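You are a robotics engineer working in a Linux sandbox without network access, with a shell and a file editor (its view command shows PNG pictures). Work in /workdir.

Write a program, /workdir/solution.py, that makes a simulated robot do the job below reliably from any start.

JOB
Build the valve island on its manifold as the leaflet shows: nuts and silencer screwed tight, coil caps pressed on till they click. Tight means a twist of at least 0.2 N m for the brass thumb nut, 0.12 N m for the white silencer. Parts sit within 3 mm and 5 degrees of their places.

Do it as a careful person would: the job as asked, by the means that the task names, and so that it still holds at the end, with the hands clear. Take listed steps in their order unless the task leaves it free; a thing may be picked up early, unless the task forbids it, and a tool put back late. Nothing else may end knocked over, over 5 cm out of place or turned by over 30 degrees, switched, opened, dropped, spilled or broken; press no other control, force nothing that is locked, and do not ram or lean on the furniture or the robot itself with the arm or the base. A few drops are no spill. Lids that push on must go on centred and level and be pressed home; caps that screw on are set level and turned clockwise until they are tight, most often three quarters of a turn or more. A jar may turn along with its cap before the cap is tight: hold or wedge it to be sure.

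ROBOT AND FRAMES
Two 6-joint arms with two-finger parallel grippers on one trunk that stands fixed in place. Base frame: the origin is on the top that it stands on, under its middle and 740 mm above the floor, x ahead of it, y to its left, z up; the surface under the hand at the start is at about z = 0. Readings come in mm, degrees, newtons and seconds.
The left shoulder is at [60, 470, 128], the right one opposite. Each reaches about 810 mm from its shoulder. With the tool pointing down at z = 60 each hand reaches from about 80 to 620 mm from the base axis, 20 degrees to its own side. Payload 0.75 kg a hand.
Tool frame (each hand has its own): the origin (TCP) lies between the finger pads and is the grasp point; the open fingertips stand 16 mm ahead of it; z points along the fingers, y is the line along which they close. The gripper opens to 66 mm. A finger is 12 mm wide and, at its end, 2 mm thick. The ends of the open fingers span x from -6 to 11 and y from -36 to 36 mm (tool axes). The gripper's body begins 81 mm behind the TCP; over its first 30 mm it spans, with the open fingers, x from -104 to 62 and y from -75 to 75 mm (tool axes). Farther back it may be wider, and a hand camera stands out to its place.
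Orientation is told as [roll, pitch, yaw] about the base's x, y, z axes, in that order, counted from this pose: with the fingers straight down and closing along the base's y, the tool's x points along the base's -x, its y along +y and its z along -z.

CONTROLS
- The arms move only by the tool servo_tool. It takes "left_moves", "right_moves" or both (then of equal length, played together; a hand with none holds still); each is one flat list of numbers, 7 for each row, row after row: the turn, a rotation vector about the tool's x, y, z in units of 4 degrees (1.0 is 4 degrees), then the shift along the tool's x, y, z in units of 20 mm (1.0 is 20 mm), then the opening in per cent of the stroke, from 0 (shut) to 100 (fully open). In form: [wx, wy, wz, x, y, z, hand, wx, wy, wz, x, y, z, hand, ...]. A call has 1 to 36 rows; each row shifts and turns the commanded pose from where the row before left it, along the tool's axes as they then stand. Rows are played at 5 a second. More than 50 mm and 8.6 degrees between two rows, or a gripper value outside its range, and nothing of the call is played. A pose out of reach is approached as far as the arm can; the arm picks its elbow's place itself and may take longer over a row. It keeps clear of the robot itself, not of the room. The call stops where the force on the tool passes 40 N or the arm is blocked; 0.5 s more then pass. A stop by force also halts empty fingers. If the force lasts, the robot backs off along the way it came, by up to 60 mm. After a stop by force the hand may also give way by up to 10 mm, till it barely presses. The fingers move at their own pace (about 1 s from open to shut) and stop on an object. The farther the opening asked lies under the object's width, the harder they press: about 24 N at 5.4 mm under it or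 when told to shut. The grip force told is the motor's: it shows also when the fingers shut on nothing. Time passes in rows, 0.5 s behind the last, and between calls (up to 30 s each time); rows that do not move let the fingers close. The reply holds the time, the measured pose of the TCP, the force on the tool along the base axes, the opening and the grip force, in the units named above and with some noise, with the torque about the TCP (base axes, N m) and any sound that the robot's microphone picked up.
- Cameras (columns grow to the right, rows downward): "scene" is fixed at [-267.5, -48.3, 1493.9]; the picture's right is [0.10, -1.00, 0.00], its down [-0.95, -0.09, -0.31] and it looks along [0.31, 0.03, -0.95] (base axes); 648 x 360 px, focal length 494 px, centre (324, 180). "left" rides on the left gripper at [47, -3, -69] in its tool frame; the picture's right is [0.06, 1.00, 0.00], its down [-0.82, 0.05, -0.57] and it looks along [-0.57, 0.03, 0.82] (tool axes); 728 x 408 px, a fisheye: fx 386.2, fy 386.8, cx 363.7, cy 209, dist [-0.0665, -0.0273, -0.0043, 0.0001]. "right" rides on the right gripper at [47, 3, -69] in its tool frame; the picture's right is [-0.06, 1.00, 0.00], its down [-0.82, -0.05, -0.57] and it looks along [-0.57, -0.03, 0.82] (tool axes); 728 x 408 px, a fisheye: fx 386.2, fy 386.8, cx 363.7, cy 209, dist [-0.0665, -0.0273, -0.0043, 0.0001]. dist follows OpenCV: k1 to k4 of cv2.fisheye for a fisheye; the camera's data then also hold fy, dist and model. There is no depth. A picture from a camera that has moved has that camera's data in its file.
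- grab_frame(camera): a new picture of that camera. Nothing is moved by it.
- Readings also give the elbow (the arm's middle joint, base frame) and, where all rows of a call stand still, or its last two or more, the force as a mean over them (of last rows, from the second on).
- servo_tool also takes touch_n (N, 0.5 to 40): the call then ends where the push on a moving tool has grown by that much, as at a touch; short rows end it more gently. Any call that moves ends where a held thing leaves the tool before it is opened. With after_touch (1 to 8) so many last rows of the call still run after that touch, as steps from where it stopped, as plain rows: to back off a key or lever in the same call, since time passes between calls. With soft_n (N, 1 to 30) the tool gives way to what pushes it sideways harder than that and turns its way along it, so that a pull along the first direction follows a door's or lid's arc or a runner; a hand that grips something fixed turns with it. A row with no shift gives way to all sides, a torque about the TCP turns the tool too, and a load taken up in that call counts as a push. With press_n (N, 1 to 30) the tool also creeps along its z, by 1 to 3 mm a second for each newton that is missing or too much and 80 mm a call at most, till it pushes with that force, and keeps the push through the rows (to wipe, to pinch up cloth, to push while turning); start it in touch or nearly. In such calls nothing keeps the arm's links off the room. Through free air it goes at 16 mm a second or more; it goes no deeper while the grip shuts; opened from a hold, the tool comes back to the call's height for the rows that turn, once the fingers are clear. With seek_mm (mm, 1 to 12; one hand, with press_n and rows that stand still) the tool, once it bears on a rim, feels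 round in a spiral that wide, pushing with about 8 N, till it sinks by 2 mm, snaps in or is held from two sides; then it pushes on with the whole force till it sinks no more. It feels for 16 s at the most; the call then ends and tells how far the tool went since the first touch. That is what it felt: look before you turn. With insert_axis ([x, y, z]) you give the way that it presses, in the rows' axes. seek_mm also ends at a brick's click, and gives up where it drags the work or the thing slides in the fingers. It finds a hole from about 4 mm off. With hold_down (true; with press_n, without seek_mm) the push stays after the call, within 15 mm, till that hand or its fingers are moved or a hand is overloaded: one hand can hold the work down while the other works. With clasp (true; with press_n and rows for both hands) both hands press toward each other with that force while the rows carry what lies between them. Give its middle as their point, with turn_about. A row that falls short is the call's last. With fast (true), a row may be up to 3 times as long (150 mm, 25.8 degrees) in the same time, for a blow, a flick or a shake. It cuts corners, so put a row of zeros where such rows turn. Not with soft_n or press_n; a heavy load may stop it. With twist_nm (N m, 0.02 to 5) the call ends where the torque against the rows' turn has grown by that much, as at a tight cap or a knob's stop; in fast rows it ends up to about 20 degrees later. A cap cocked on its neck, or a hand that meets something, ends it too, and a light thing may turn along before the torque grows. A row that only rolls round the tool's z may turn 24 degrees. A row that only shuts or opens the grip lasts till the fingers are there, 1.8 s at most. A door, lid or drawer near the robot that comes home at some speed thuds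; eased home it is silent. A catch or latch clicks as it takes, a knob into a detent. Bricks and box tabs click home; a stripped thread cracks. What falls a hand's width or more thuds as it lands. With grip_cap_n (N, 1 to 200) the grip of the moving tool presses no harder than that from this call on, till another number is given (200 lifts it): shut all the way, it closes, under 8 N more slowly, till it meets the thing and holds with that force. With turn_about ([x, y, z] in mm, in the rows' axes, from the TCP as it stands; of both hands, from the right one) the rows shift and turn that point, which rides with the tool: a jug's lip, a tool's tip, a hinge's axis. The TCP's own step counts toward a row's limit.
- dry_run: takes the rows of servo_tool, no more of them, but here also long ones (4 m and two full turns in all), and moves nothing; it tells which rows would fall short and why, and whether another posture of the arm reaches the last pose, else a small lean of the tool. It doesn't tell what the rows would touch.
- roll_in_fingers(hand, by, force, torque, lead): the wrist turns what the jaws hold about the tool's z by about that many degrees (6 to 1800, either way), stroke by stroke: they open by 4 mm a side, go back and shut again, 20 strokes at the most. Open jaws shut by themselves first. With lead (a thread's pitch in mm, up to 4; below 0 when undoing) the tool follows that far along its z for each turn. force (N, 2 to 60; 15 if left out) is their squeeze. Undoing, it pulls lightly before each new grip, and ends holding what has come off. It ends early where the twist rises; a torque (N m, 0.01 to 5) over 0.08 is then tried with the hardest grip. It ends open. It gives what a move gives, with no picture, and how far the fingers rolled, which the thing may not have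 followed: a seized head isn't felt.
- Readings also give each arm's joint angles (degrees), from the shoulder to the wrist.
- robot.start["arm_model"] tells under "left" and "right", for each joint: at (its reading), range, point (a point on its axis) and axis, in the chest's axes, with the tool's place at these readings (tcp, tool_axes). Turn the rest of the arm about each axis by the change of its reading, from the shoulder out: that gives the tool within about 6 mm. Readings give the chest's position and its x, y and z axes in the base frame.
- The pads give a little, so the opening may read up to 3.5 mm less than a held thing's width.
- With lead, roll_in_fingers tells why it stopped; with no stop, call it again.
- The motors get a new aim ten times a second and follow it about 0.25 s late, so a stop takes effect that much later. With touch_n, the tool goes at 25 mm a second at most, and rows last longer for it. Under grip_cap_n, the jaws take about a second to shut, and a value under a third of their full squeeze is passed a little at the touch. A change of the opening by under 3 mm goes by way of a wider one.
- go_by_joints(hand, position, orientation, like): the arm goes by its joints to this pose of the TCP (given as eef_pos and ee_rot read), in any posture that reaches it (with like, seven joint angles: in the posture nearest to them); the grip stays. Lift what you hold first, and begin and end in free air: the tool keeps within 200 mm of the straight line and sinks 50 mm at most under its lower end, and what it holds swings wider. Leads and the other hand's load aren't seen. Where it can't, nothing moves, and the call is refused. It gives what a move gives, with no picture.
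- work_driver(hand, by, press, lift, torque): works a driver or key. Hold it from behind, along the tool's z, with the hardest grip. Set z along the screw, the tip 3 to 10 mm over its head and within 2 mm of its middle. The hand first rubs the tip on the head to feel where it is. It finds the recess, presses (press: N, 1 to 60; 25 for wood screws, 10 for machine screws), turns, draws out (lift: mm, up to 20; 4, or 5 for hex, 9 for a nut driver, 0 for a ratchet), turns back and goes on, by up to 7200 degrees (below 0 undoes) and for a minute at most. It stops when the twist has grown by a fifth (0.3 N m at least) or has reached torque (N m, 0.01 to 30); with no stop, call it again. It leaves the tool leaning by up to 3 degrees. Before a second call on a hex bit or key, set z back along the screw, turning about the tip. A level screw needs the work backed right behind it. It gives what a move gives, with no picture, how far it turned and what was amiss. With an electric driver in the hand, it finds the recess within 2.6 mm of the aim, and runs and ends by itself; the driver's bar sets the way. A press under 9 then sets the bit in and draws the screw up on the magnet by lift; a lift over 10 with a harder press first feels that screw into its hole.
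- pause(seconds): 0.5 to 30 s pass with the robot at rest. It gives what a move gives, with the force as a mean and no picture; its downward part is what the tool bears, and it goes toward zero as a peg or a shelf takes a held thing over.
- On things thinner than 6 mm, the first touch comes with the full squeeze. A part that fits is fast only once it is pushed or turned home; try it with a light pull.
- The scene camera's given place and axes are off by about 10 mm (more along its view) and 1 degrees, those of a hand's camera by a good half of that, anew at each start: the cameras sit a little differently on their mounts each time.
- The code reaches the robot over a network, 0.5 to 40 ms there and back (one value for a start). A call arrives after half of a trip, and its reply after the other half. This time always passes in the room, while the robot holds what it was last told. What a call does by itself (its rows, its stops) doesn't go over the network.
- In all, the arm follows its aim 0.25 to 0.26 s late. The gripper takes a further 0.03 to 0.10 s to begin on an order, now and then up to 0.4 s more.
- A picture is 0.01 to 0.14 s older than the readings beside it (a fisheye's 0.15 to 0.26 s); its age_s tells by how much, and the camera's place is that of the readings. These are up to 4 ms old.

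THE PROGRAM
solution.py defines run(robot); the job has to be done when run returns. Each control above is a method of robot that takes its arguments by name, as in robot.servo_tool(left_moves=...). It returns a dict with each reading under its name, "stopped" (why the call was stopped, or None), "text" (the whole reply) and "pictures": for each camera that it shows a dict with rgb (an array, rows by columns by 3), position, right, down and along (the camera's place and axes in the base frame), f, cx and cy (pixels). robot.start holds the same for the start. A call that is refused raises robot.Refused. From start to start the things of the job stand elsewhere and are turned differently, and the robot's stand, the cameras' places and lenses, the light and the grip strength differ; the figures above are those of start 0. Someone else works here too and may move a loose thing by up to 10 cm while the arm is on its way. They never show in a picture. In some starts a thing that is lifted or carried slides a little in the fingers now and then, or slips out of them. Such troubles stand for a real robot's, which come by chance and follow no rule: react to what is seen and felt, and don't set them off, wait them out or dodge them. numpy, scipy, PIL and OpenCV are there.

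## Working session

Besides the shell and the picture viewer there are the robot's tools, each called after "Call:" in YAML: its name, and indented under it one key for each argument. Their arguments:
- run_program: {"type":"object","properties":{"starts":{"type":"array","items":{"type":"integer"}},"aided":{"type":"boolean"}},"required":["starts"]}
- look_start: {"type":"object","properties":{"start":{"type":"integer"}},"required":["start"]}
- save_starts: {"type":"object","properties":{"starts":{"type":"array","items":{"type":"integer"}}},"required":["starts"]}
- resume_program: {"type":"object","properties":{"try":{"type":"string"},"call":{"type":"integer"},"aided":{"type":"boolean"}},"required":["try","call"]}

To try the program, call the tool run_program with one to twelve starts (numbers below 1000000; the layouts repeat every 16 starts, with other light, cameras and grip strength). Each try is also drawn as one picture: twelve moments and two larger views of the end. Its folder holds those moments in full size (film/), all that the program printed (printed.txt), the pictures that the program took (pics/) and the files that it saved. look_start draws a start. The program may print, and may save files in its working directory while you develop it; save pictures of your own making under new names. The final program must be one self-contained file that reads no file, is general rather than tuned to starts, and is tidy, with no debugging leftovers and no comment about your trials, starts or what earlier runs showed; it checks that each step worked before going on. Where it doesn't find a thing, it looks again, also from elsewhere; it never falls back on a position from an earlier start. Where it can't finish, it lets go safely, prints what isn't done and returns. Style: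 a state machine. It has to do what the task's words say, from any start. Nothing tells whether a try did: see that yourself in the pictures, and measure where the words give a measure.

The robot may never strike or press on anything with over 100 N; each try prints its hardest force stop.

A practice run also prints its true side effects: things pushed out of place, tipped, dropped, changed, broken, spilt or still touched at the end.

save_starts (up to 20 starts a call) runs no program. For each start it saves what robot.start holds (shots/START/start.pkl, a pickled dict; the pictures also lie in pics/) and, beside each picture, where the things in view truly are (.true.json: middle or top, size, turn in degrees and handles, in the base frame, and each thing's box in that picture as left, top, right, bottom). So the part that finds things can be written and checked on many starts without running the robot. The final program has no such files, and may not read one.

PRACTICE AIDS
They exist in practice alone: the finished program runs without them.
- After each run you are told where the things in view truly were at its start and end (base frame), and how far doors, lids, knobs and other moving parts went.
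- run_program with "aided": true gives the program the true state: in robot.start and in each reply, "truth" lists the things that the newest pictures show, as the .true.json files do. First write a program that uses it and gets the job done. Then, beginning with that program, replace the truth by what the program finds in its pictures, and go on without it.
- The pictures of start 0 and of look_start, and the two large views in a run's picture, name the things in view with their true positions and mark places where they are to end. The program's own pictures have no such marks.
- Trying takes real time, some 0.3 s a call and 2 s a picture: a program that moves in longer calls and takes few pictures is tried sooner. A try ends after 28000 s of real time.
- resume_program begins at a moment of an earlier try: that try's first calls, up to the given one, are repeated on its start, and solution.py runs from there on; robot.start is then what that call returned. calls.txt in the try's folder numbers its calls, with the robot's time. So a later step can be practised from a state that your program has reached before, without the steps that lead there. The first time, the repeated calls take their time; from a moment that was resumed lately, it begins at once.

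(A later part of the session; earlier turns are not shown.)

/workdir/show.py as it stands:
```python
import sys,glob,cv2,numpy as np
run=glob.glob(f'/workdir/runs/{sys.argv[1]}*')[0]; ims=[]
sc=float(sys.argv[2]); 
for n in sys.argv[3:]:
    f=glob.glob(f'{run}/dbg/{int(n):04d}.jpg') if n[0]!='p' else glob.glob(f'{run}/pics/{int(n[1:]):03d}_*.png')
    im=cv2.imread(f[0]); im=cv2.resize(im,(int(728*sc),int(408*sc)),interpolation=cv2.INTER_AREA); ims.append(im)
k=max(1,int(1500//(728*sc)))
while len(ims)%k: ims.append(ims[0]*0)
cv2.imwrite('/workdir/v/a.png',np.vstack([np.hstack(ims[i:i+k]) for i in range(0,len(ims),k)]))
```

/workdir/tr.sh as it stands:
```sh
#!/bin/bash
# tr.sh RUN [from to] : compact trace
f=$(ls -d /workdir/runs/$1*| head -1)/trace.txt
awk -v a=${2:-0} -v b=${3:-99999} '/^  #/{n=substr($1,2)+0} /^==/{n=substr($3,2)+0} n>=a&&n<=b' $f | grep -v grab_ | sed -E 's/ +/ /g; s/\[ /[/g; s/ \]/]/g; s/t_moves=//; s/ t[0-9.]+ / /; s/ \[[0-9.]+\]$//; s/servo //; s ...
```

Call:
run_program:
  starts: [24,26,39,86,13,15]
  aided: true

```text
start 24: the program ran to its end; ended at 1807 s after 1088 calls; force stops 0; side effects: none; picture: runs/024_start24/film.png
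truly, at the start (base frame, mm): green seal plate middle [430.0, 339.0, 16.0], turned -90.0 degrees; blue valve middle [174.0, 102.0, 32.0], turned -72.0 degrees; black coil middle [536.0, -526.0, 15.0], turned -20.0 degrees; green seal plate middle [430.0, 283.0, 16.0], turned -90.0 degrees; silver valve middle [340.0, 240.0, 32.0], turned 146.0 degrees; black coil middle [500.0, -390.0, 15.0], turned 58.0 degrees; green seal plate middle [429.0, 216.0, 16.0], turned -89.0 degrees; silver valve middle [342.0, 328.0, 32.0], turned -167.0 degrees; black coil middle [308.0, -199.0, 15.0], turned -151.0 degrees; green seal plate middle [430.0, 171.0, 16.0], turned -90.0 degrees; blue valve middle [242.0, 413.0, 32.0], turned -91.0 degrees; black coil middle [179.0, -123.0, 15.0], turned -74.0 degrees; clamp bar middle [257.0, -38.0, 12.0], turned -89.0 degrees; yellow coil cap middle [436.0, -88.0, 7.0], turned -48.0 degrees; yellow coil cap middle [466.0, -199.0, 7.0], turned 177.0 degrees; yellow coil cap middle [452.0, -250.0, 7.0], turned 117.0 degrees
truly, at the end (base frame, mm): green seal plate middle [396.0, 309.0, 13.0], turned -84.0 degrees; blue valve middle [271.0, -22.0, 15.0], turned -10.0 degrees; black coil middle [497.0, -415.0, 15.0], turned -38.0 degrees; green seal plate middle [315.0, 154.0, 2.0], turned -49.0 degrees; silver valve middle [360.0, 169.0, 33.0], turned 173.0 degrees; black coil middle [458.0, -246.0, 13.0], turned 154.0 degrees; green seal plate middle [413.0, 116.0, 2.0], turned 60.0 degrees; silver valve middle [261.0, 175.0, 32.0], turned -107.0 degrees; black coil middle [364.0, -90.0, 52.0], turned -83.0 degrees; green seal plate middle [386.0, 35.0, 34.0], turned -72.0 degrees; blue valve middle [233.0, 295.0, 32.0], turned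 -69.0 degrees; black coil middle [190.0, -38.0, 15.0], turned -5.0 degrees; clamp bar middle [314.0, -56.0, 28.0], turned -91.0 degrees; yellow coil cap middle [432.0, -84.0, 7.0], turned -53.0 degrees; yellow coil cap middle [375.0, -25.0, 39.0], turned 164.0 degrees; yellow coil cap middle [498.0, -179.0, 9.0], turned -134.0 degrees
Trouble: injected: the held thing left the tool
Trouble: injected: the held thing left the tool
The seal plate does not sit on its seat.
Trouble: injected: the held thing left the tool
Trouble: injected: the held thing left the tool
Trouble: injected: the held thing left the tool
Trouble: injected: the held thing left the tool
Trouble: injected: the held thing left the tool
Trouble: injected: the held thing left the tool
Trouble: injected: the held thing left the tool
Trouble: injected: the held thing left the tool
Trouble: injected: the held thing left the tool
Trouble: injected: the held thing left the tool
Trouble: injected: the held thing left the tool
Trouble: injected: the held thing left the tool
Trouble: injected: the held thing left the tool
Trouble: injected: the held thing left the tool
Trouble: injected: the held thing left the tool
Trouble: injected: the held thing left the tool
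The brass nut does not sit on its seat.
Trouble: injected: the held thing left the tool
Trouble: injected: the held thing left the tool
Trouble: injected: the held thing left the tool
Trouble: injected: the held thing left the tool
Trouble: injected: the held thing left the tool
Trouble: injected: the held thing left the tool
Trouble: injected: the held thing left the tool
Trouble: injected: the held thing left the tool
The coil does not sit on its seat.
Trouble: injected: the held thing left the tool
Trouble: injected: the held thing left the tool
Trouble: injected: the held thing left the tool
Trouble: injected: the held thing left the tool
The coil cap does not sit on its seat.
Trouble: injected: the held thing left the tool
Trouble: injected: the held thing left the tool
Trouble: injected: the held thing left the tool
The valve island is built.
real 1569 cpu 251 calls 1088

start 26: the program ran to its end; ended at 1605 s after 916 calls; force stops 0; side effects: none; picture: runs/024_start26/film.png
truly, at the start (base frame, mm): green seal plate middle [330.0, 339.0, 16.0], turned -90.0 degrees; blue valve middle [90.0, 267.0, 32.0], turned 148.0 degrees; black coil middle [340.0, -165.0, 15.0], turned -92.0 degrees; green seal plate middle [330.0, 283.0, 16.0], turned -90.0 degrees; silver valve middle [171.0, 350.0, 32.0], turned -178.0 degrees; black coil middle [280.0, -441.0, 15.0], turned -12.0 degrees; green seal plate middle [331.0, 230.0, 16.0], turned -87.0 degrees; silver valve middle [351.0, 84.0, 32.0], turned 161.0 degrees; black coil middle [2.0, -301.0, 15.0], turned 88.0 degrees; green seal plate middle [330.0, 171.0, 16.0], turned -90.0 degrees; blue valve middle [232.0, 386.0, 32.0], turned -31.0 degrees; black coil middle [211.0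, -399.0, 15.0], turned 35.0 degrees; clamp bar middle [141.0, -53.0, 12.0], turned -88.0 degrees; yellow coil cap middle [77.0, -129.0, 7.0], turned 138.0 degrees; yellow coil cap middle [297.0, -346.0, 7.0], turned 171.0 degrees; yellow coil cap middle [196.0, -184.0, 7.0], turned -78.0 degrees
truly, at the end (base frame, mm): green seal plate middle [270.0, -126.0, 34.0], turned -90.0 degrees; blue valve middle [270.0, 17.0, 67.0], turned -89.0 degrees; black coil middle [282.0, 18.0, 74.0], turned -90.0 degrees; silver valve middle [270.0, -79.0, 67.0], turned -90.0 degrees; black coil middle [276.0, -166.0, 47.0], turned -163.0 degrees; silver valve middle [270.0, -31.0, 67.0], turned -90.0 degrees; black coil middle [282.0, -31.0, 74.0], turned -88.0 degrees; blue valve middle [270.0, -127.0, 67.0], turned -90.0 degrees; black coil middle [252.0, -262.0, 20.0], turned -25.0 degrees; clamp bar middle [248.0, -56.0, 63.0], turned 90.0 degrees; yellow coil cap middle [181.0, -59.0, 9.0], turned -13.0 degrees; yellow coil cap middle [301.0, -179.0, 42.0], turned 104.0 degrees; yellow coil cap middle [292.0, -6.0, 41.0], turned -91.0 degrees; yellow coil cap middle [266.0, -148.0, 62.0], turned -114.0 degrees; brass thumb nut middle [248.0, 65.0, 74.0], turned 99.0 degrees; brass thumb nut middle [38.0, -211.0, 8.0], turned -71.0 degrees
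Trouble: injected: the held thing left the tool
Trouble: injected: the held thing left the tool
Trouble: injected: the held thing left the tool
Trouble: injected: the held thing left the tool
Trouble: the right arm fell short
Trouble: injected: the held thing left the tool
Trouble: the fingers missed the coil
Trouble: injected: the held thing left the tool
Trouble: injected: the held thing left the tool
The coil cap does not sit on its seat.
Trouble: injected: the held thing left the tool
Trouble: injected: the held thing left the tool
Trouble: injected: the held thing left the tool
The coil cap does not sit on its seat.
The valve island is built.
real 1587 cpu 273 calls 916

start 39: the program ran to its end; ended at 2084 s after 1154 calls; force stops 0; side effects: none; picture: runs/024_start39/film.png
truly, at the start (base frame, mm): green seal plate middle [380.0, 389.0, 16.0], turned -90.0 degrees; blue valve middle [100.0, 56.0, 32.0], turned -140.0 degrees; black coil middle [206.0, -499.0, 15.0], turned 46.0 degrees; green seal plate middle [380.0, 341.0, 16.0], turned -89.0 degrees; silver valve middle [259.0, 227.0, 32.0], turned -144.0 degrees; black coil middle [518.0, -186.0, 15.0], turned -123.0 degrees; green seal plate middle [377.0, 275.0, 16.0], turned -89.0 degrees; silver valve middle [75.0, 170.0, 32.0], turned -117.0 degrees; black coil middle [243.0, -252.0, 15.0], turned -12.0 degrees; green seal plate middle [380.0, 221.0, 16.0], turned -90.0 degrees; blue valve middle [282.0, 442.0, 32.0], turned 31.0 degrees; black coil middle [266.0, -373.0, 15.0], turned -64.0 degrees; clamp bar middle [197.0, -6.0, 12.0], turned -88.0 degrees; yellow coil cap middle [388.0, -273.0, 7.0], turned 82.0 degrees; yellow coil cap middle [108.0, -210.0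, 7.0], turned 53.0 degrees; yellow coil cap middle [236.0, -314.0, 7.0], turned -124.0 degrees
truly, at the end (base frame, mm): green seal plate middle [250.0, -40.0, 2.0], turned 162.0 degrees; blue valve middle [318.0, -33.0, 45.0], turned -123.0 degrees; black coil middle [302.0, -185.0, 15.0], turned -129.0 degrees; green seal plate middle [312.0, -10.0, 34.0], turned -92.0 degrees; silver valve middle [158.0, 173.0, 13.0], turned -173.0 degrees; black coil middle [253.0, -115.0, 15.0], turned -33.0 degrees; green seal plate middle [320.0, 19.0, 34.0], turned -91.0 degrees; silver valve middle [241.0, 25.0, 32.0], turned 165.0 degrees; black coil middle [296.0, -97.0, 47.0], turned -68.0 degrees; green seal plate middle [320.0, 66.0, 34.0], turned -90.0 degrees; blue valve middle [320.0, 67.0, 67.0], turned -90.0 degrees; black coil middle [388.0, -64.0, 15.0], turned 35.0 degrees; clamp bar middle [178.0, 9.0, 9.0], turned -124.0 degrees; yellow coil cap middle [386.0, -140.0, 9.0], turned -174.0 degrees; yellow coil cap middle [231.0, 21.0, 33.0], turned -76.0 degrees; yellow coil cap middle [477.0, -246.0, 9.0], turned 119.0 degrees
Trouble: injected: the held thing left the tool
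The seal plate does not sit on its seat.
Trouble: injected: the held thing left the tool
Trouble: injected: the held thing left the tool
Trouble: injected: the held thing left the tool
Trouble: injected: the held thing left the tool
Trouble: injected: the held thing left the tool
The blue valve does not sit on its seat.
Trouble: the fingers cannot get down beside the clamp bar
Trouble: the fingers cannot get down beside the clamp bar
Trouble: the fingers cannot get down beside the clamp bar
Trouble: the fingers missed the clamp bar
Trouble: injected: the held thing left the tool
Trouble: injected: the held thing left the tool
Trouble: injected: the held thing left the tool
Trouble: injected: the held thing left the tool
Trouble: injected: the held thing left the tool
Trouble: injected: the held thing left the tool
Trouble: injected: the held thing left the tool
Trouble: injected: the held thing left the tool
Trouble: injected: the held thing left the tool
Trouble: injected: the held thing left the tool
Trouble: injected: the held thing left the tool
Trouble: injected: the held thing left the tool
Trouble: injected: the held thing left the tool
Trouble: injected: the held thing left the tool
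Trouble: injected: the held thing left the tool
Trouble: the fingers cannot get down beside the coil cap
Trouble: the fingers cannot get down beside the coil cap
Trouble: the fingers cannot get down beside the coil cap
Trouble: the fingers cannot get down beside the coil cap
Trouble: injected: the held thing left the tool
The coil cap does not sit on its seat.
Trouble: injected: the held thing left the tool
The coil cap does not sit on its seat.
Trouble: injected: the held thing left the tool
The coil cap does not sit on its seat.
The valve island is built.
real 1806 cpu 316 calls 1154

start 86: the program ran to its end; ended at 2204 s after 1098 calls; force stops 0; side effects: none; picture: runs/024_start86/film.png
truly, at the start (base frame, mm): green seal plate middle [430.0, 432.0, 16.0], turned -90.0 degrees; blue valve middle [239.0, 354.0, 32.0], turned 56.0 degrees; black coil middle [367.0, -173.0, 15.0], turned -109.0 degrees; green seal plate middle [430.0, 383.0, 16.0], turned -90.0 degrees; silver valve middle [267.0, 442.0, 32.0], turned -9.0 degrees; black coil middle [438.0, -212.0, 15.0], turned -14.0 degrees; green seal plate middle [430.0, 327.0, 16.0], turned -90.0 degrees; silver valve middle [466.0, 172.0, 32.0], turned -18.0 degrees; black coil middle [313.0, -281.0, 15.0], turned 6.0 degrees; green seal plate middle [430.0, 271.0, 16.0], turned -90.0 degrees; blue valve middle [329.0, 293.0, 32.0], turned 105.0 degrees; black coil middle [128.0, -366.0, 15.0], turned 90.0 degrees; clamp bar middle [236.0, 63.0, 12.0], turned -90.0 degrees; yellow coil cap middle [391.0, -357.0, 7.0], turned -106.0 degrees; yellow coil cap middle [240.0, -320.0, 7.0], turned -110.0 degrees; yellow coil cap middle [450.0, 67.0, 7.0], turned -26.0 degrees
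truly, at the end (base frame, mm): green seal plate middle [371.0, -27.0, 34.0], turned -90.0 degrees; blue valve middle [370.0, -27.0, 67.0], turned -90.0 degrees; black coil middle [382.0, 116.0, 74.0], turned -90.0 degrees; silver valve middle [370.0, 21.0, 67.0], turned -90.0 degrees; black coil middle [382.0, 69.0, 74.0], turned -90.0 degrees; silver valve middle [370.0, 69.0, 67.0], turned -90.0 degrees; black coil middle [381.0, 22.0, 74.0], turned -90.0 degrees; green seal plate middle [371.0, 117.0, 34.0], turned -90.0 degrees; blue valve middle [370.0, 117.0, 67.0], turned -90.0 degrees; black coil middle [102.0, -367.0, 13.0], turned 0.0 degrees; clamp bar middle [349.0, 44.0, 63.0], turned -90.0 degrees; yellow coil cap middle [391.0, -357.0, 7.0], turned -106.0 degrees; yellow coil cap middle [240.0, -320.0, 7.0], turned -110.0 degrees; yellow coil cap middle [450.0, 67.0, 7.0], turned -26.0 degrees; yellow coil cap middle [241.0, -107.0, 7.0], turned -174.0 degrees; brass thumb nut middle [348.0, 165.0, 74.0], turned 104.0 degrees
Trouble: stopped in row 6 (right hand): the held thing left the tool; the commanded pose is now the measured one
Trouble: no coil can be taken
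Not done: coil, coil cap, coil cap, coil cap, coil cap
real 2024 cpu 431 calls 1098

start 13: the program ran to its end; ended at 1663 s after 893 calls; force stops 0; side effects: none; picture: runs/024_start13/film.png
truly, at the start (base frame, mm): green seal plate middle [380.0, 339.0, 16.0], turned -90.0 degrees; blue valve middle [237.0, 167.0, 32.0], turned -71.0 degrees; black coil middle [485.0, -412.0, 15.0], turned 3.0 degrees; green seal plate middle [380.0, 283.0, 16.0], turned -90.0 degrees; silver valve middle [101.0, 270.0, 32.0], turned -31.0 degrees; black coil middle [203.0, -373.0, 15.0], turned 112.0 degrees; green seal plate middle [379.0, 233.0, 16.0], turned -91.0 degrees; silver valve middle [527.0, 289.0, 32.0], turned -96.0 degrees; black coil middle [400.0, -142.0, 15.0], turned -59.0 degrees; green seal plate middle [381.0, 185.0, 16.0], turned -87.0 degrees; blue valve middle [237.0, 249.0, 32.0], turned -61.0 degrees; black coil middle [121.0, -271.0, 15.0], turned 81.0 degrees; clamp bar middle [195.0, -55.0, 12.0], turned -90.0 degrees; yellow coil cap middle [296.0, -265.0, 7.0], turned -10.0 degrees; yellow coil cap middle [384.0, -365.0, 7.0], turned 148.0 degrees; yellow coil cap middle [186.0, -261.0, 7.0], turned -43.0 degrees
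truly, at the end (base frame, mm): green seal plate middle [321.0, -126.0, 34.0], turned 90.0 degrees; blue valve middle [320.0, 17.0, 67.0], turned -90.0 degrees; black coil middle [332.0, -126.0, 74.0], turned -90.0 degrees; green seal plate middle [321.0, -78.0, 34.0], turned 90.0 degrees; silver valve middle [320.0, -31.0, 67.0], turned -89.0 degrees; black coil middle [331.0, -78.0, 74.0], turned -90.0 degrees; green seal plate middle [321.0, -31.0, 34.0], turned -90.0 degrees; silver valve middle [320.0, -79.0, 67.0], turned -90.0 degrees; black coil middle [332.0, -30.0, 74.0], turned -90.0 degrees; blue valve middle [320.0, -127.0, 67.0], turned -90.0 degrees; black coil middle [331.0, 17.0, 74.0], turned -90.0 degrees; clamp bar middle [297.0, -55.0, 63.0], turned -90.0 degrees; yellow coil cap middle [337.0, 17.0, 97.0], turned -101.0 degrees; yellow coil cap middle [337.0, -79.0, 97.0], turned 164.0 degrees; yellow coil cap middle [337.0, -31.0, 97.0], turned -42.0 degrees; yellow coil cap middle [337.0, -127.0, 97.0], turned -43.0 degrees
The valve island is built.
real 1578 cpu 198 calls 893

start 15: the program ran to its end; ended at 1661 s after 904 calls; force stops 0; side effects: none; picture: runs/024_start15/film.png
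truly, at the start (base frame, mm): green seal plate middle [430.0, 339.0, 16.0], turned -90.0 degrees; blue valve middle [342.0, 457.0, 32.0], turned 116.0 degrees; black coil middle [356.0, -262.0, 15.0], turned -146.0 degrees; green seal plate middle [430.0, 283.0, 16.0], turned -90.0 degrees; silver valve middle [291.0, 177.0, 32.0], turned 14.0 degrees; black coil middle [87.0, -194.0, 15.0], turned -109.0 degrees; green seal plate middle [430.0, 229.0, 16.0], turned -92.0 degrees; silver valve middle [592.0, 196.0, 32.0], turned -144.0 degrees; black coil middle [217.0, -482.0, 15.0], turned -137.0 degrees; green seal plate middle [430.0, 171.0, 16.0], turned -90.0 degrees; blue valve middle [292.0, 263.0, 32.0], turned -83.0 degrees; black coil middle [538.0, -409.0, 15.0], turned -113.0 degrees; clamp bar middle [224.0, -56.0, 9.0], turned -81.0 degrees; yellow coil cap middle [304.0, -309.0, 7.0], turned 56.0 degrees; yellow coil cap middle [377.0, -529.0, 7.0], turned -61.0 degrees; yellow coil cap middle [383.0, -354.0, 7.0], turned -138.0 degrees
truly, at the end (base frame, mm): green seal plate middle [371.0, -127.0, 34.0], turned 90.0 degrees; blue valve middle [370.0, -127.0, 67.0], turned -90.0 degrees; black coil middle [382.0, 18.0, 74.0], turned -90.0 degrees; green seal plate middle [370.0, -78.0, 34.0], turned 90.0 degrees; silver valve middle [370.0, -31.0, 67.0], turned -90.0 degrees; black coil middle [381.0, -31.0, 74.0], turned -90.0 degrees; green seal plate middle [371.0, -31.0, 34.0], turned -90.0 degrees; silver valve middle [370.0, -79.0, 67.0], turned -91.0 degrees; black coil middle [381.0, -127.0, 74.0], turned -90.0 degrees; blue valve middle [370.0, 17.0, 67.0], turned -90.0 degrees; black coil middle [381.0, -79.0, 74.0], turned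 -90.0 degrees; clamp bar middle [348.0, -55.0, 63.0], turned -90.0 degrees; yellow coil cap middle [387.0, 17.0, 97.0], turned 86.0 degrees; yellow coil cap middle [387.0, -79.0, 97.0], turned -61.0 degrees; yellow coil cap middle [387.0, -31.0, 97.0], turned -138.0 degrees; yellow coil cap middle [387.0, -127.0, 97.0], turned 61.0 degrees
The valve island is built.
real 1578 cpu 184 calls 904
```

```bash
cd /workdir; grep -n "^== \|^!!" runs/024_start86/trace.txt | tail -22; ls runs/024_start*/drop*.pkl | wc -l
```

```text
1173:== survey @726 real 1235 cpu 174 coil[ 17. -72.] part 
1207:== choose @758 real 1321 cpu 196 coil[ 17. -72.] part 
1210:== approach @760 real 1333 cpu 199 coil[ 17. -72.] part [-268.08 -406.46    0.15  114.18]
1224:== search @765 real 1341 cpu 200 coil[ 17. -72.] part [-268.08 -406.46    0.15  114.18]
1246:== survey @777 real 1367 cpu 208 coil[ 17. -72.] part 
1325:== choose @853 real 1525 cpu 256 coil[ 17. -72.] part 
1330:== approach @857 real 1538 cpu 258 coil[ 17. -72.] part [-285.45 -404.26    0.18   99.12]
1342:== search @860 real 1542 cpu 259 coil[ 17. -72.] part [-285.45 -404.26    0.18   99.12]
1364:== survey @872 real 1566 cpu 267 coil[ 17. -72.] part 
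1398:== choose @904 real 1620 cpu 285 coil[ 17. -72.] part 
1399:!!  choose Trouble('no coil can be taken')
1400:== recover @904 real 1628 cpu 293 coil[ 17. -72.] part [ 46.94   6.34  -0.13 -34.67]
1403:== search @906 real 1637 cpu 293 coil[ 17. -72.] part [ 46.94   6.34  -0.13 -34.67]
1425:== survey @918 real 1664 cpu 306 coil[ 17. -72.] part 
1504:== choose @994 real 1795 cpu 348 coil[ 17. -72.] part 
1506:== approach @995 real 1802 cpu 348 coil[ 17. -72.] part [-33.39 156.91  -0.55  87.61]
1518:== search @998 real 1807 cpu 350 coil[ 17. -72.] part [-33.39 156.91  -0.55  87.61]
1540:== survey @1010 real 1831 cpu 358 coil[ 17. -72.] part 
1613:== choose @1080 real 1976 cpu 415 coil[ 17. -72.] part 
1615:== approach @1081 real 1992 cpu 422 coil[ 17. -72.] part [ 50.91  18.24  -0.48 -48.97]
1627:== search @1084 real 1997 cpu 423 coil[ 17. -72.] part [ 50.91  18.24  -0.48 -48.97]
1649:== finish @1096 real 2020 cpu 430 coil[ 17. -72.] part 
61
```

```bash
cd /workdir && grep -n "^== \|^!!" runs/024_start86/trace.txt | tail -34 | head -14; W=220 ./tr.sh 024_start86 690 716 | grep -v "^    fit" | cut -c1-230
```

```text
1060:== put_down @663 real 1118 cpu 156 coil[ 17. -24.] part [ -56.97 -320.75   -0.28   96.04]
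1070:== choose @669 real 1128 cpu 156 coil[ 17. -24.] part [-165.54  -47.86    0.     29.75]
1072:== approach @670 real 1129 cpu 157 coil[ 17. -24.] part [-165.54  -47.86    0.     29.75]
1086:== pick @675 real 1138 cpu 158 coil[ 17. -24.] part [-165.    -49.45   -1.14   29.18]
1095:== mount @682 real 1146 cpu 158 coil[ 17. -24.] part [-165.    -49.45   -1.14   29.18]
1116:== check @697 real 1175 cpu 159 coil[ 17. -24.] part [ 17.36 -22.61  58.18   0.21]
1121:== choose @698 real 1178 cpu 160 coil[ 17. -72.] part 
1124:== approach @700 real 1183 cpu 163 coil[ 17. -72.] part [-247.56 -412.44   -0.21  179.98]
1138:== pick @705 real 1192 cpu 164 coil[ 17. -72.] part [-248.18 -411.57    1.25 -179.97]
1147:!!  pick Trouble('stopped in row 6 (right hand): the held thing left the tool; the commanded pose is now the measured one')
1148:== recover @712 real 1199 cpu 164 coil[ 17. -72.] part [-248.18 -411.57    1.25 -179.97]
1151:== search @714 real 1201 cpu 164 coil[ 17. -72.] part [-246.43 -412.84    0.    160.27]
1173:== survey @726 real 1235 cpu 174 coil[ 17. -72.] part 
1207:== choose @758 real 1321 cpu 196 coil[ 17. -72.] part 
 #690 l 4 [18. -23. 115.6] e[0.1 0.8 1.2] w24.9 g33.3 F[1.2, -1.2, 1.5] T-0.06
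 #691 l 4 [18.4 -23.6 108.2] e[0.5 0.2 1.8] w24.9 g33.6 F[1.4, -1.8, 3.0] T0.02
 #692 l 4 [18. -23. 97.9] e[0.1 0.8 -0.5] w24.9 g33.1 F[1.8, -3.7, 1.5] T0.01
 #693 l 4 [18.1 -22.6 90.5] e[0.3 1.2 0.1] w24.9 g33.6 F[2.5, -3.0, 1.9] T0.05
 #694 l 3 [18.1 -22.7 85.8] e[0.2 1. 1.] w24.9 g32.5 F[-1.4, -0.7, 3.6] T0.01
 #695 l 1 [18.4 -22.9 85.9] e[0.3 -0.2 0.1] w24.9 g33.1 F[4.2, -4.8, 1.6] T-0.01
 #696 l 3 [18.5 -22.7 85.8] e[0.4 0. 0.] w33.8 g0.0 F[2.9, -4.4, 1.5] T-0.01
 #697 l 6 [17.7 -21.8 113.9] e[-0.4 0.9 -0.8] w33.8 g0.0 F[0.1, -0.4, -2.2] T0.01
== check @697 coil[17. -24.] part [17.36 -22.61 58.18 0.21]
 fit group s0.67 n2421 at [0.22 0.43 0.13 0.08] tilt 0.1 d [0.06 0.05 0.08 0.22 0.43 0.13]
 fit coil s0.74 n364 at [17.15 -22.58 58.12 -0.33] tilt 1.2 d [-0.28 1.13 -0.41 -0.15 1.03 -0.97]
 fit coil s0.77 n363 at [17.84 -22.24 57.59 -0.13] tilt 0.8 d [0.45 0.62 -0.21 -0.96 -0.13 -0.]
== choose @698 coil[17. -72.] part 
 #699 dry_r r 12 ["right hand would fall short: row 12 (row 12: the arm would meet the robot's body; short by 5.0 mm and 0.0 degrees; no clear posture reaches the last pose from here; it does with the tool turned by [-11
 #700 dry_r r 12 ['every row is in reach']
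== approach @700 coil[17. -72.] part [-247.56 -412.44 -0.21 179.98]
 #701 l 2 [17.5 -21.8 127.2] e[-0.6 0.9 -0.4] w33.8 g0.1 F[4.4, -4.9, -2.3] T0.06
 #702 l 16 [-103.4 371.7 276.1] e[-3.2 3.1 6.5] w65.8 g0.0 F[0.0, 0.6, -3.6] T-0.00
 #703 r 2 [-105.8 -460.6 276.1] e[-7.6 1.9 4.1] w66.0 g0.0 F[0.6, -0.7, -0.3] T-0.02
 #704 r 14 [-241.2 -394.6 78.2] e[1.1 2.9 -1.] w66.0 g0.0 F[0.2, 0.6, 3.1] T0.03
 fit coil s0.89 n228 at [-248.18 -411.57 1.25 -179.98] tilt 0.2 d [-0.02 0.02 0.04 0.62 0.33 1.45]
 fit coil s0.90 n228 at [-248.18 -411.57 1.25 -179.97] tilt 0.2 d [-0.02 0.01 0.06 0.62 -0.87 1.46]
 fit coil s0.35 n200 at [-248.35 -411.47 0.13 -84.45] tilt 0.2 d [0. -0.01 0.99 0.16 -0.81 0.33]
 fit coil s0.35 n200 at [-246.84 -412.2 -0.67 -89.91] tilt 0.2 d [-0. -0. 0.11 -0.24 0.72 -0.46]
 fit coil s0.58 n202 at [-248.16 -411.55 1.15 -0.01] tilt 0.2 d [0.01 -0.02 -4.57 -0.62 -0.27 1.35]
 fit coil s0.57 n202 at [-248.16 -411.56 1.17 -0.02] tilt 0.2 d [0.01 -0.03 0. -0.6 0.88 1.38]
 fit coil s0.53 n155 at [-248.38 -411.48 0.21 95.16] tilt 0.2 d [0.01 0.02 0.6 -0.17 0.84 0.42]
 fit coil s0.50 n145 at [-246.81 -412.2 -0.7 90.12] tilt 0.2 d [0.01 0. 0.14 0.25 -0.75 -0.49]
== pick @705 coil[17. -72.] part [-248.18 -411.57 1.25 -179.97]
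 #706 r 3 [-242.5 -396.8 106.1] e[-0.3 0.8 3.4] w66.0 g0.0 F[-0.7, 0.1, -4.8] T-0.03
 #707 r 6 [-245. -402.3 67.1] e[0.4 1.7 2.4] w56.2 g0.1 F[0.7, 0.4, 2.7] T0.02
 #708 r 8 [-245.6 -402.9 50.6] e[-0.1 1.2 -1.1] w56.2 g0.0 F[0.0, 0.2, 3.1] T-0.02
 landed [-245.45 -404.05 51.7] [-0.39 -0.17 -0.24 -1.31 0.51 0.77] sag [0.84 1.18 -0.21 0.49 0.14 0.79]
 #709 r 5 [-246.1 -405. 37.1] e[-0.6 -0.9 0.4] w56.2 g0.0 F[-0.9, 0.9, 3.2] T-0.01
 #710 r 4 p_cap_n=200 [-246. -404.7 38.] e[0.1 0.2 0.9] w38.3 g32.6 F[2.2, 1.2, 0.9] T-0.03
 #711 r 6 [-246.5 -404.7 63.4] e[-0.5 0.3 1.3] w0.2 g22.9 F[0.2, 0.1, 0.9] T0.01 ['stopped in row 6 (right hand): the held thing left the tool; the commanded pose is now the measured one']
 #712 go_by r [-244.4 -406.2 64.6] e[2.1 -1.5 1.1] w0.2 g22.8 F[1.9, 4.1, 0.6] T-0.05
!! pick Trouble('stopped in row 6 (right hand): the held thing left the tool; the commanded pose is now the measured one')
== recover @712 coil[17. -72.] part [-248.18 -411.57 1.25 -179.97]
 #713 r 3 [-244. -406.6 64.6] e[2.4 -1.9 1.1] w8.1 g0.1 F[1.3, 1.8, 0.1] T-0.02
 #714 r 8 [-244. -408.8 102.2] e[2.5 -4.1 -1.3] w8.1 g0.1 F[0.2, 0.5, -3.9] T0.03
== search @714 coil[17. -72.] part [-246.43 -412.84 0. 160.27]
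 #715 r 3 [-244.4 -408.8 120.9] e[2. -4.1 -0.5] w8.1 g0.0 F[0.6, 0.7, -3.4] T0.04
 #716 r 16 [-312.4 -370.1 115.1] e[3.5 -2. 1.3] w65.9 g0.0 F[1.4, 0.1, -2.4] T0.02
```

```bash
cd /workdir && grep -n "dry_r\|^!!" runs/022_start54/trace.txt | tail -32 | cut -c1-260; cat t32.py; cat t14.py | head -30
```

```text
1098:  #737 dry_r r t_moves=12  ['every row is in reach'] [1.0]
1132:  #755 dry_r l t_moves=12  ['left hand would fall short: row 7, 8, 9, 10, 11, 12 (row 7: the arm would meet the other arm; short by 31.0 mm and 2.0 degrees; no clear posture reaches the last pose from here; it does with the tool turned by [14.0, -5.0, 3.0
1181:  #782 dry_r r t_moves=12  ['every row is in reach'] [0.9]
1219:  #800 dry_r r t_moves=12  ["right hand would fall short: row 10, 11, 12 (row 10: the arm would meet the robot's body; short by 11.0 mm and 0.0 degrees; another posture of the arm reaches the last pose)"] [5.1]
1220:  #801 dry_r r t_moves=12  ["right hand would fall short: row 10, 11, 12 (row 10: the arm would meet the robot's body; short by 9.0 mm and 0.0 degrees; another posture of the arm reaches the last pose)"] [0.3]
1221:  #802 dry_r r t_moves=12  ["right hand would fall short: row 10, 11, 12 (row 10: the arm would meet the robot's body; short by 5.0 mm and 0.0 degrees; another posture of the arm reaches the last pose)"] [0.3]
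1222:  #803 dry_r r t_moves=12  ['every row is in reach'] [1.6]
1239:!!  pick FellShort('the right arm fell short')
1265:  #824 dry_r r t_moves=12  ["right hand would fall short: row 10, 11, 12 (row 10: the arm would meet the robot's body; short by 10.0 mm and 0.0 degrees; another posture of the arm reaches the last pose)"] [3.4]
1266:  #825 dry_r r t_moves=12  ["right hand would fall short: row 10, 11, 12 (row 10: the arm would meet the robot's body; short by 9.0 mm and 0.0 degrees; another posture of the arm reaches the last pose)"] [0.3]
1267:  #826 dry_r r t_moves=12  ['every row is in reach'] [1.5]
1284:!!  pick FellShort('the right arm fell short')
1310:  #847 dry_r r t_moves=12  ["right hand would fall short: row 10, 11, 12 (row 10: the arm would meet the robot's body; short by 11.0 mm and 0.0 degrees; no clear posture reaches the last pose from here; it does with the tool turned by [-11.0, -9.0, 3.0] d
1311:  #848 dry_r r t_moves=12  ["right hand would fall short: row 10, 11, 12 (row 10: the arm would meet the robot's body; short by 9.0 mm and 0.0 degrees; another posture of the arm reaches the last pose)"] [0.2]
1312:  #849 dry_r r t_moves=12  ["right hand would fall short: row 10, 11, 12 (row 10: the arm would meet the robot's body; short by 7.0 mm and 0.0 degrees; another posture of the arm reaches the last pose)"] [0.3]
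1313:  #850 dry_r r t_moves=12  ['every row is in reach'] [2.0]
1330:!!  pick FellShort('the right arm fell short')
1356:  #871 dry_r r t_moves=12  ["right hand would fall short: row 10, 11, 12 (row 10: the arm would meet the robot's body; short by 11.0 mm and 0.0 degrees; no clear posture reaches the last pose from here; it does with the tool turned by [-11.0, -9.0, 3.0] d
1357:  #872 dry_r r t_moves=12  ["right hand would fall short: row 10, 11, 12 (row 10: the arm would meet the robot's body; short by 10.0 mm and 0.0 degrees; another posture of the arm reaches the last pose)"] [0.2]
1358:  #873 dry_r r t_moves=12  ["right hand would fall short: row 10, 11, 12 (row 10: the arm would meet the robot's body; short by 7.0 mm and 0.0 degrees; another posture of the arm reaches the last pose)"] [0.2]
1359:  #874 dry_r r t_moves=12  ['every row is in reach'] [0.9]
1376:!!  pick FellShort('the right arm fell short')
1436:!!  choose Trouble('no coil can be taken')
1441:!!  recover FellShort('the left arm fell short')
1446:!!  recover FellShort('the left arm fell short')
1451:!!  recover FellShort('the left arm fell short')
1456:!!  recover FellShort('the left arm fell short')
1461:!!  recover FellShort('the left arm fell short')
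1466:!!  recover FellShort('the left arm fell short')
1471:!!  recover FellShort('the left arm fell short')
1476:!!  recover FellShort('the left arm fell short')
1582:  #1041 dry_r l t_moves=12  ['every row is in reach'] [17.2]
from t11 import *
job=job_of('022_start54',799); part=job.part; arm=job.arms[1]
print(arm.radius(part.pose[:3,3]))
for aw in (False,True):
    G=m.grasps(job.arms,part,job.things(part),awkward=aw); print(aw,len(G))
    for g in G[:14]:
        P=apply(g.tool,m.hand_points(g.room(job.things(part))[1])); low=P[:,2]<100
        print(f'{g.score:.1f} span {g.span} w {g.width} open {g.room(job.things(part))} rmin {arm.radius(P[low]).min():.1f} tips {arm.radius(apply(g.tool,TIPS)):.1f} pitch {np.arccos(-g.tool[2,2])/DEG:.0f}')
from logs import *
import re,collections
from b_shapes import *
D=[]; why=collections.Counter()
for s in (1,2):
    for side,az,z,yaw,pitch,W,r in pickle.load(open(f'runs/018_start{s}/dry.pkl','rb')):
        m=re.search(r'row (\d+): ([^;]*); short by ([\d.]+) mm and ([\d.]+)',r['text'])
        why[m[2] if m else r['text'][:30]]+=1
        if m and int(m[1])>7 and 'body' in m[2]:
            k=int(m[1])-1; T=W[k].copy(); T[:2,3]+=float(m[3])*np.array([np.cos(az),np.sin(az)])
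            D.append((az,z,yaw,pitch,T,joints_for('right',T),float(m[3])))
if __name__=='__main__':
    print(why,len(D))
    R=[]
    for az,z,yaw,pitch,T,q,sh in D:
        r=np.hypot(*(T[:2,3]-(60,-470))); w=apply(T,(0,0,-HAND))-(60,-470,0); rel=(yaw-az+np.pi)%(2*np.pi)-np.pi
        R.append((pitch/DEG,z,rel/DEG,r,np.hypot(*w[:2]),w[2],*q[1:5]/DEG,sh))
    R=np.array(sorted(R))
    for row in R[R[:,0]==0][::2]: print(row.round())
```

```bash
cd /workdir && python3 show.py 024_start86 1.3 705 717 720 723
```

```text
Traceback (most recent call last):
  File "/workdir/show.py", line 6, in <module>
    im=cv2.imread(f[0]); im=cv2.resize(im,(int(728*sc),int(408*sc)),interpolation=cv2.INTER_AREA); ims.append(im)
                  ~^^^
IndexError: list index out of range
```

```bash
cd /workdir && W=200 ./tr.sh 022_start54 799 816 | grep -v "fit " | cut -c1-250; python3 t32.py; ls runs/024_start86/dbg | awk '$1>"0700" && $1<"0730"'; cat show.py
```

```text
 found coil [-247. -412. -1. -179.] 1.6s
== choose @799 coil[17. -72.] part [-247.5 -412.05 -0.62 -179.33]
 #800 dry_r r 12 ["right hand would fall short: row 10, 11, 12 (row 10: the arm would meet the robot's body; short by 11.0 mm and 0.0 degrees; another posture of the arm reaches the last pose)"]
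 #801 dry_r r 12 ["right hand would fall short: row 10, 11, 12 (row 10: the arm would meet the robot's body; short by 9.0 mm and 0.0 degrees; another posture of the arm reaches the last pose)"]
 #802 dry_r r 12 ["right hand would fall short: row 10, 11, 12 (row 10: the arm would meet the robot's body; short by 5.0 mm and 0.0 degrees; another posture of the arm reaches the last pose)"]
 #803 dry_r r 12 ['every row is in reach']
== approach @803 coil[17. -72.] part [-247.5 -412.05 -0.62 -179.33]
 #804 r 2 [-271. -424. 199.1] e[0.5 0.1 -0.8] w66.1 g0.1 F[-2.0, -1.3, -2.9] T-0.02
 #805 r 8 [-221.8 -397.4 97.9] e[1.5 1.5 -0.3] w66.1 g0.1 F[0.5, 0.5, 3.4] T0.00
== pick @806 coil[17. -72.] part [-247.42 -411.15 0.16 179.83]
 #807 r 2 [-223.5 -399. 109.7] e[-0.1 -0.2 1.5] w66.1 g0.2 F[-0.8, -0.2, -3.8] T0.03
 #808 r 7 [-233.1 -406. 85.3] e[0.1 0.3 21.7] w49.3 g0.0 F[0.5, 0.9, 1.6] T0.01 ["right hand out of reach, approached as far as the arm can: row 5 (row 5: the arm would meet the robot's body; short by
 #809 go_by r [-233.7 -406.9 86.4] e[-0.5 -0.9 1.1] w49.3 g0.1 F[1.1, 0.7, -4.1] T0.01
!! pick FellShort('the right arm fell short')
== recover @809 coil[17. -72.] part [-247.42 -411.15 0.16 179.83]
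 #810 r 3 [-233.5 -406.4 87.] e[-0.4 -0.4 1.7] w57.0 g0.0 F[0.2, -0.4, -3.6] T-0.01
 #811 r 8 [-232.8 -405.9 129.8] e[0.3 0. 4.5] w57.0 g0.0 F[0.1, 0.9, -4.1] T-0.00
== search @811 coil[17. -72.] part [-247.42 -411.15 0.16 179.83]
 #812 r 2 [-232.8 -405.8 130.1] e[0.4 0.1 4.8] w57.0 g0.1 F[0.6, -0.2, -3.8] T-0.01
 #813 r 11 [-341.2 -365.3 150.4] e[0.5 -1.4 1.9] w65.9 g0.0 F[0.6, -2.9, -2.7] T-0.04
 #815 r 2 [-341.2 -365.1 150.6] e[0.5 -1.2 2.1] w65.9 g0.1 F[0.4, -1.3, -2.4] T-0.05
 #816 r 27 [-162.6 -473.4 150.6] e[0.1 0.7 2.1] w65.9 g0.0 F[-2.2, 0.1, -2.0] T-0.01
123.16469143161918
False 0
True 25
-0.6 span 32 w 32 open (np.float64(5.160963688376441), 48) rmin 109.5 tips 130.0 pitch 15
-1.1 span 32 w 40 open (8.0, 56) rmin 116.4 tips 123.2 pitch 15
-2.1 span 32 w 40 open (8.0, 56) rmin 123.9 tips 130.0 pitch 15
-3.0 span 32 w 50 open (np.float64(5.382672713187958), 66) rmin 118.5 tips 123.2 pitch 15
-3.4 span 32 w 50 open (8.0, 66) rmin 124.0 tips 130.0 pitch 15
-3.7 span 32 w 40 open (np.float64(2.148498739600498), 56) rmin 105.2 tips 130.0 pitch 0
-5.0 span 32 w 32 open (np.float64(7.959539043995804), 48) rmin 115.6 tips 130.0 pitch 30
-6.4 span 32 w 40 open (8.0, 56) rmin 116.9 tips 123.2 pitch 30
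-6.7 span 26 w 43 open (np.float64(1.8190422775715689), 59) rmin 115.8 tips 127.3 pitch 15
-6.7 span 32 w 40 open (np.float64(1.384220826407855), 56) rmin 109.0 tips 116.5 pitch 15
-7.4 span 32 w 40 open (8.0, 56) rmin 124.4 tips 130.0 pitch 30
-7.9 span 32 w 32 open (8.0, 48) rmin 116.3 tips 130.0 pitch 45
-8.0 span 32 w 50 open (np.float64(5.880868879949745), 66) rmin 119.0 tips 123.2 pitch 30
-8.5 span 32 w 32 open (np.float64(1.490835909543577), 38) rmin 109.9 tips 123.2 pitch 30
0705.jpg
0726.jpg
import sys,glob,cv2,numpy as np
run=glob.glob(f'/workdir/runs/{sys.argv[1]}*')[0]; ims=[]
sc=float(sys.argv[2]); 
for n in sys.argv[3:]:
    f=glob.glob(f'{run}/dbg/{int(n):04d}.jpg') if n[0]!='p' else glob.glob(f'{run}/pics/{int(n[1:]):03d}_*.png')
    im=cv2.imread(f[0]); im=cv2.resize(im,(int(728*sc),int(408*sc)),interpolation=cv2.INTER_AREA); ims.append(im)
k=max(1,int(1500//(728*sc)))
while len(ims)%k: ims.append(ims[0]*0)
cv2.imwrite('/workdir/v/a.png',np.vstack([np.hstack(ims[i:i+k]) for i in range(0,len(ims),k)]))
```

```bash
cd /workdir && python3 show.py 024_start86 1.0 705 726; python3 - <<'E'
import cv2,glob,numpy as np
a=cv2.imread('/workdir/v/a.png')
L=[cv2.imread(glob.glob(f'/workdir/runs/024_start86/pics/{n:03d}_*.png')[0]) for n in (717,720,723,726) if glob.glob(f'/workdir/runs/024_start86/pics/{n:03d}_*.png')]
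print(len(L))
while len(L)%2: L.append(L[0]*0)
cv2.imwrite('/workdir/v/a.png',np.vstack([a]+[np.hstack(L[i:i+2]) for i in range(0,len(L),2)]))
E
```

```text
1
```

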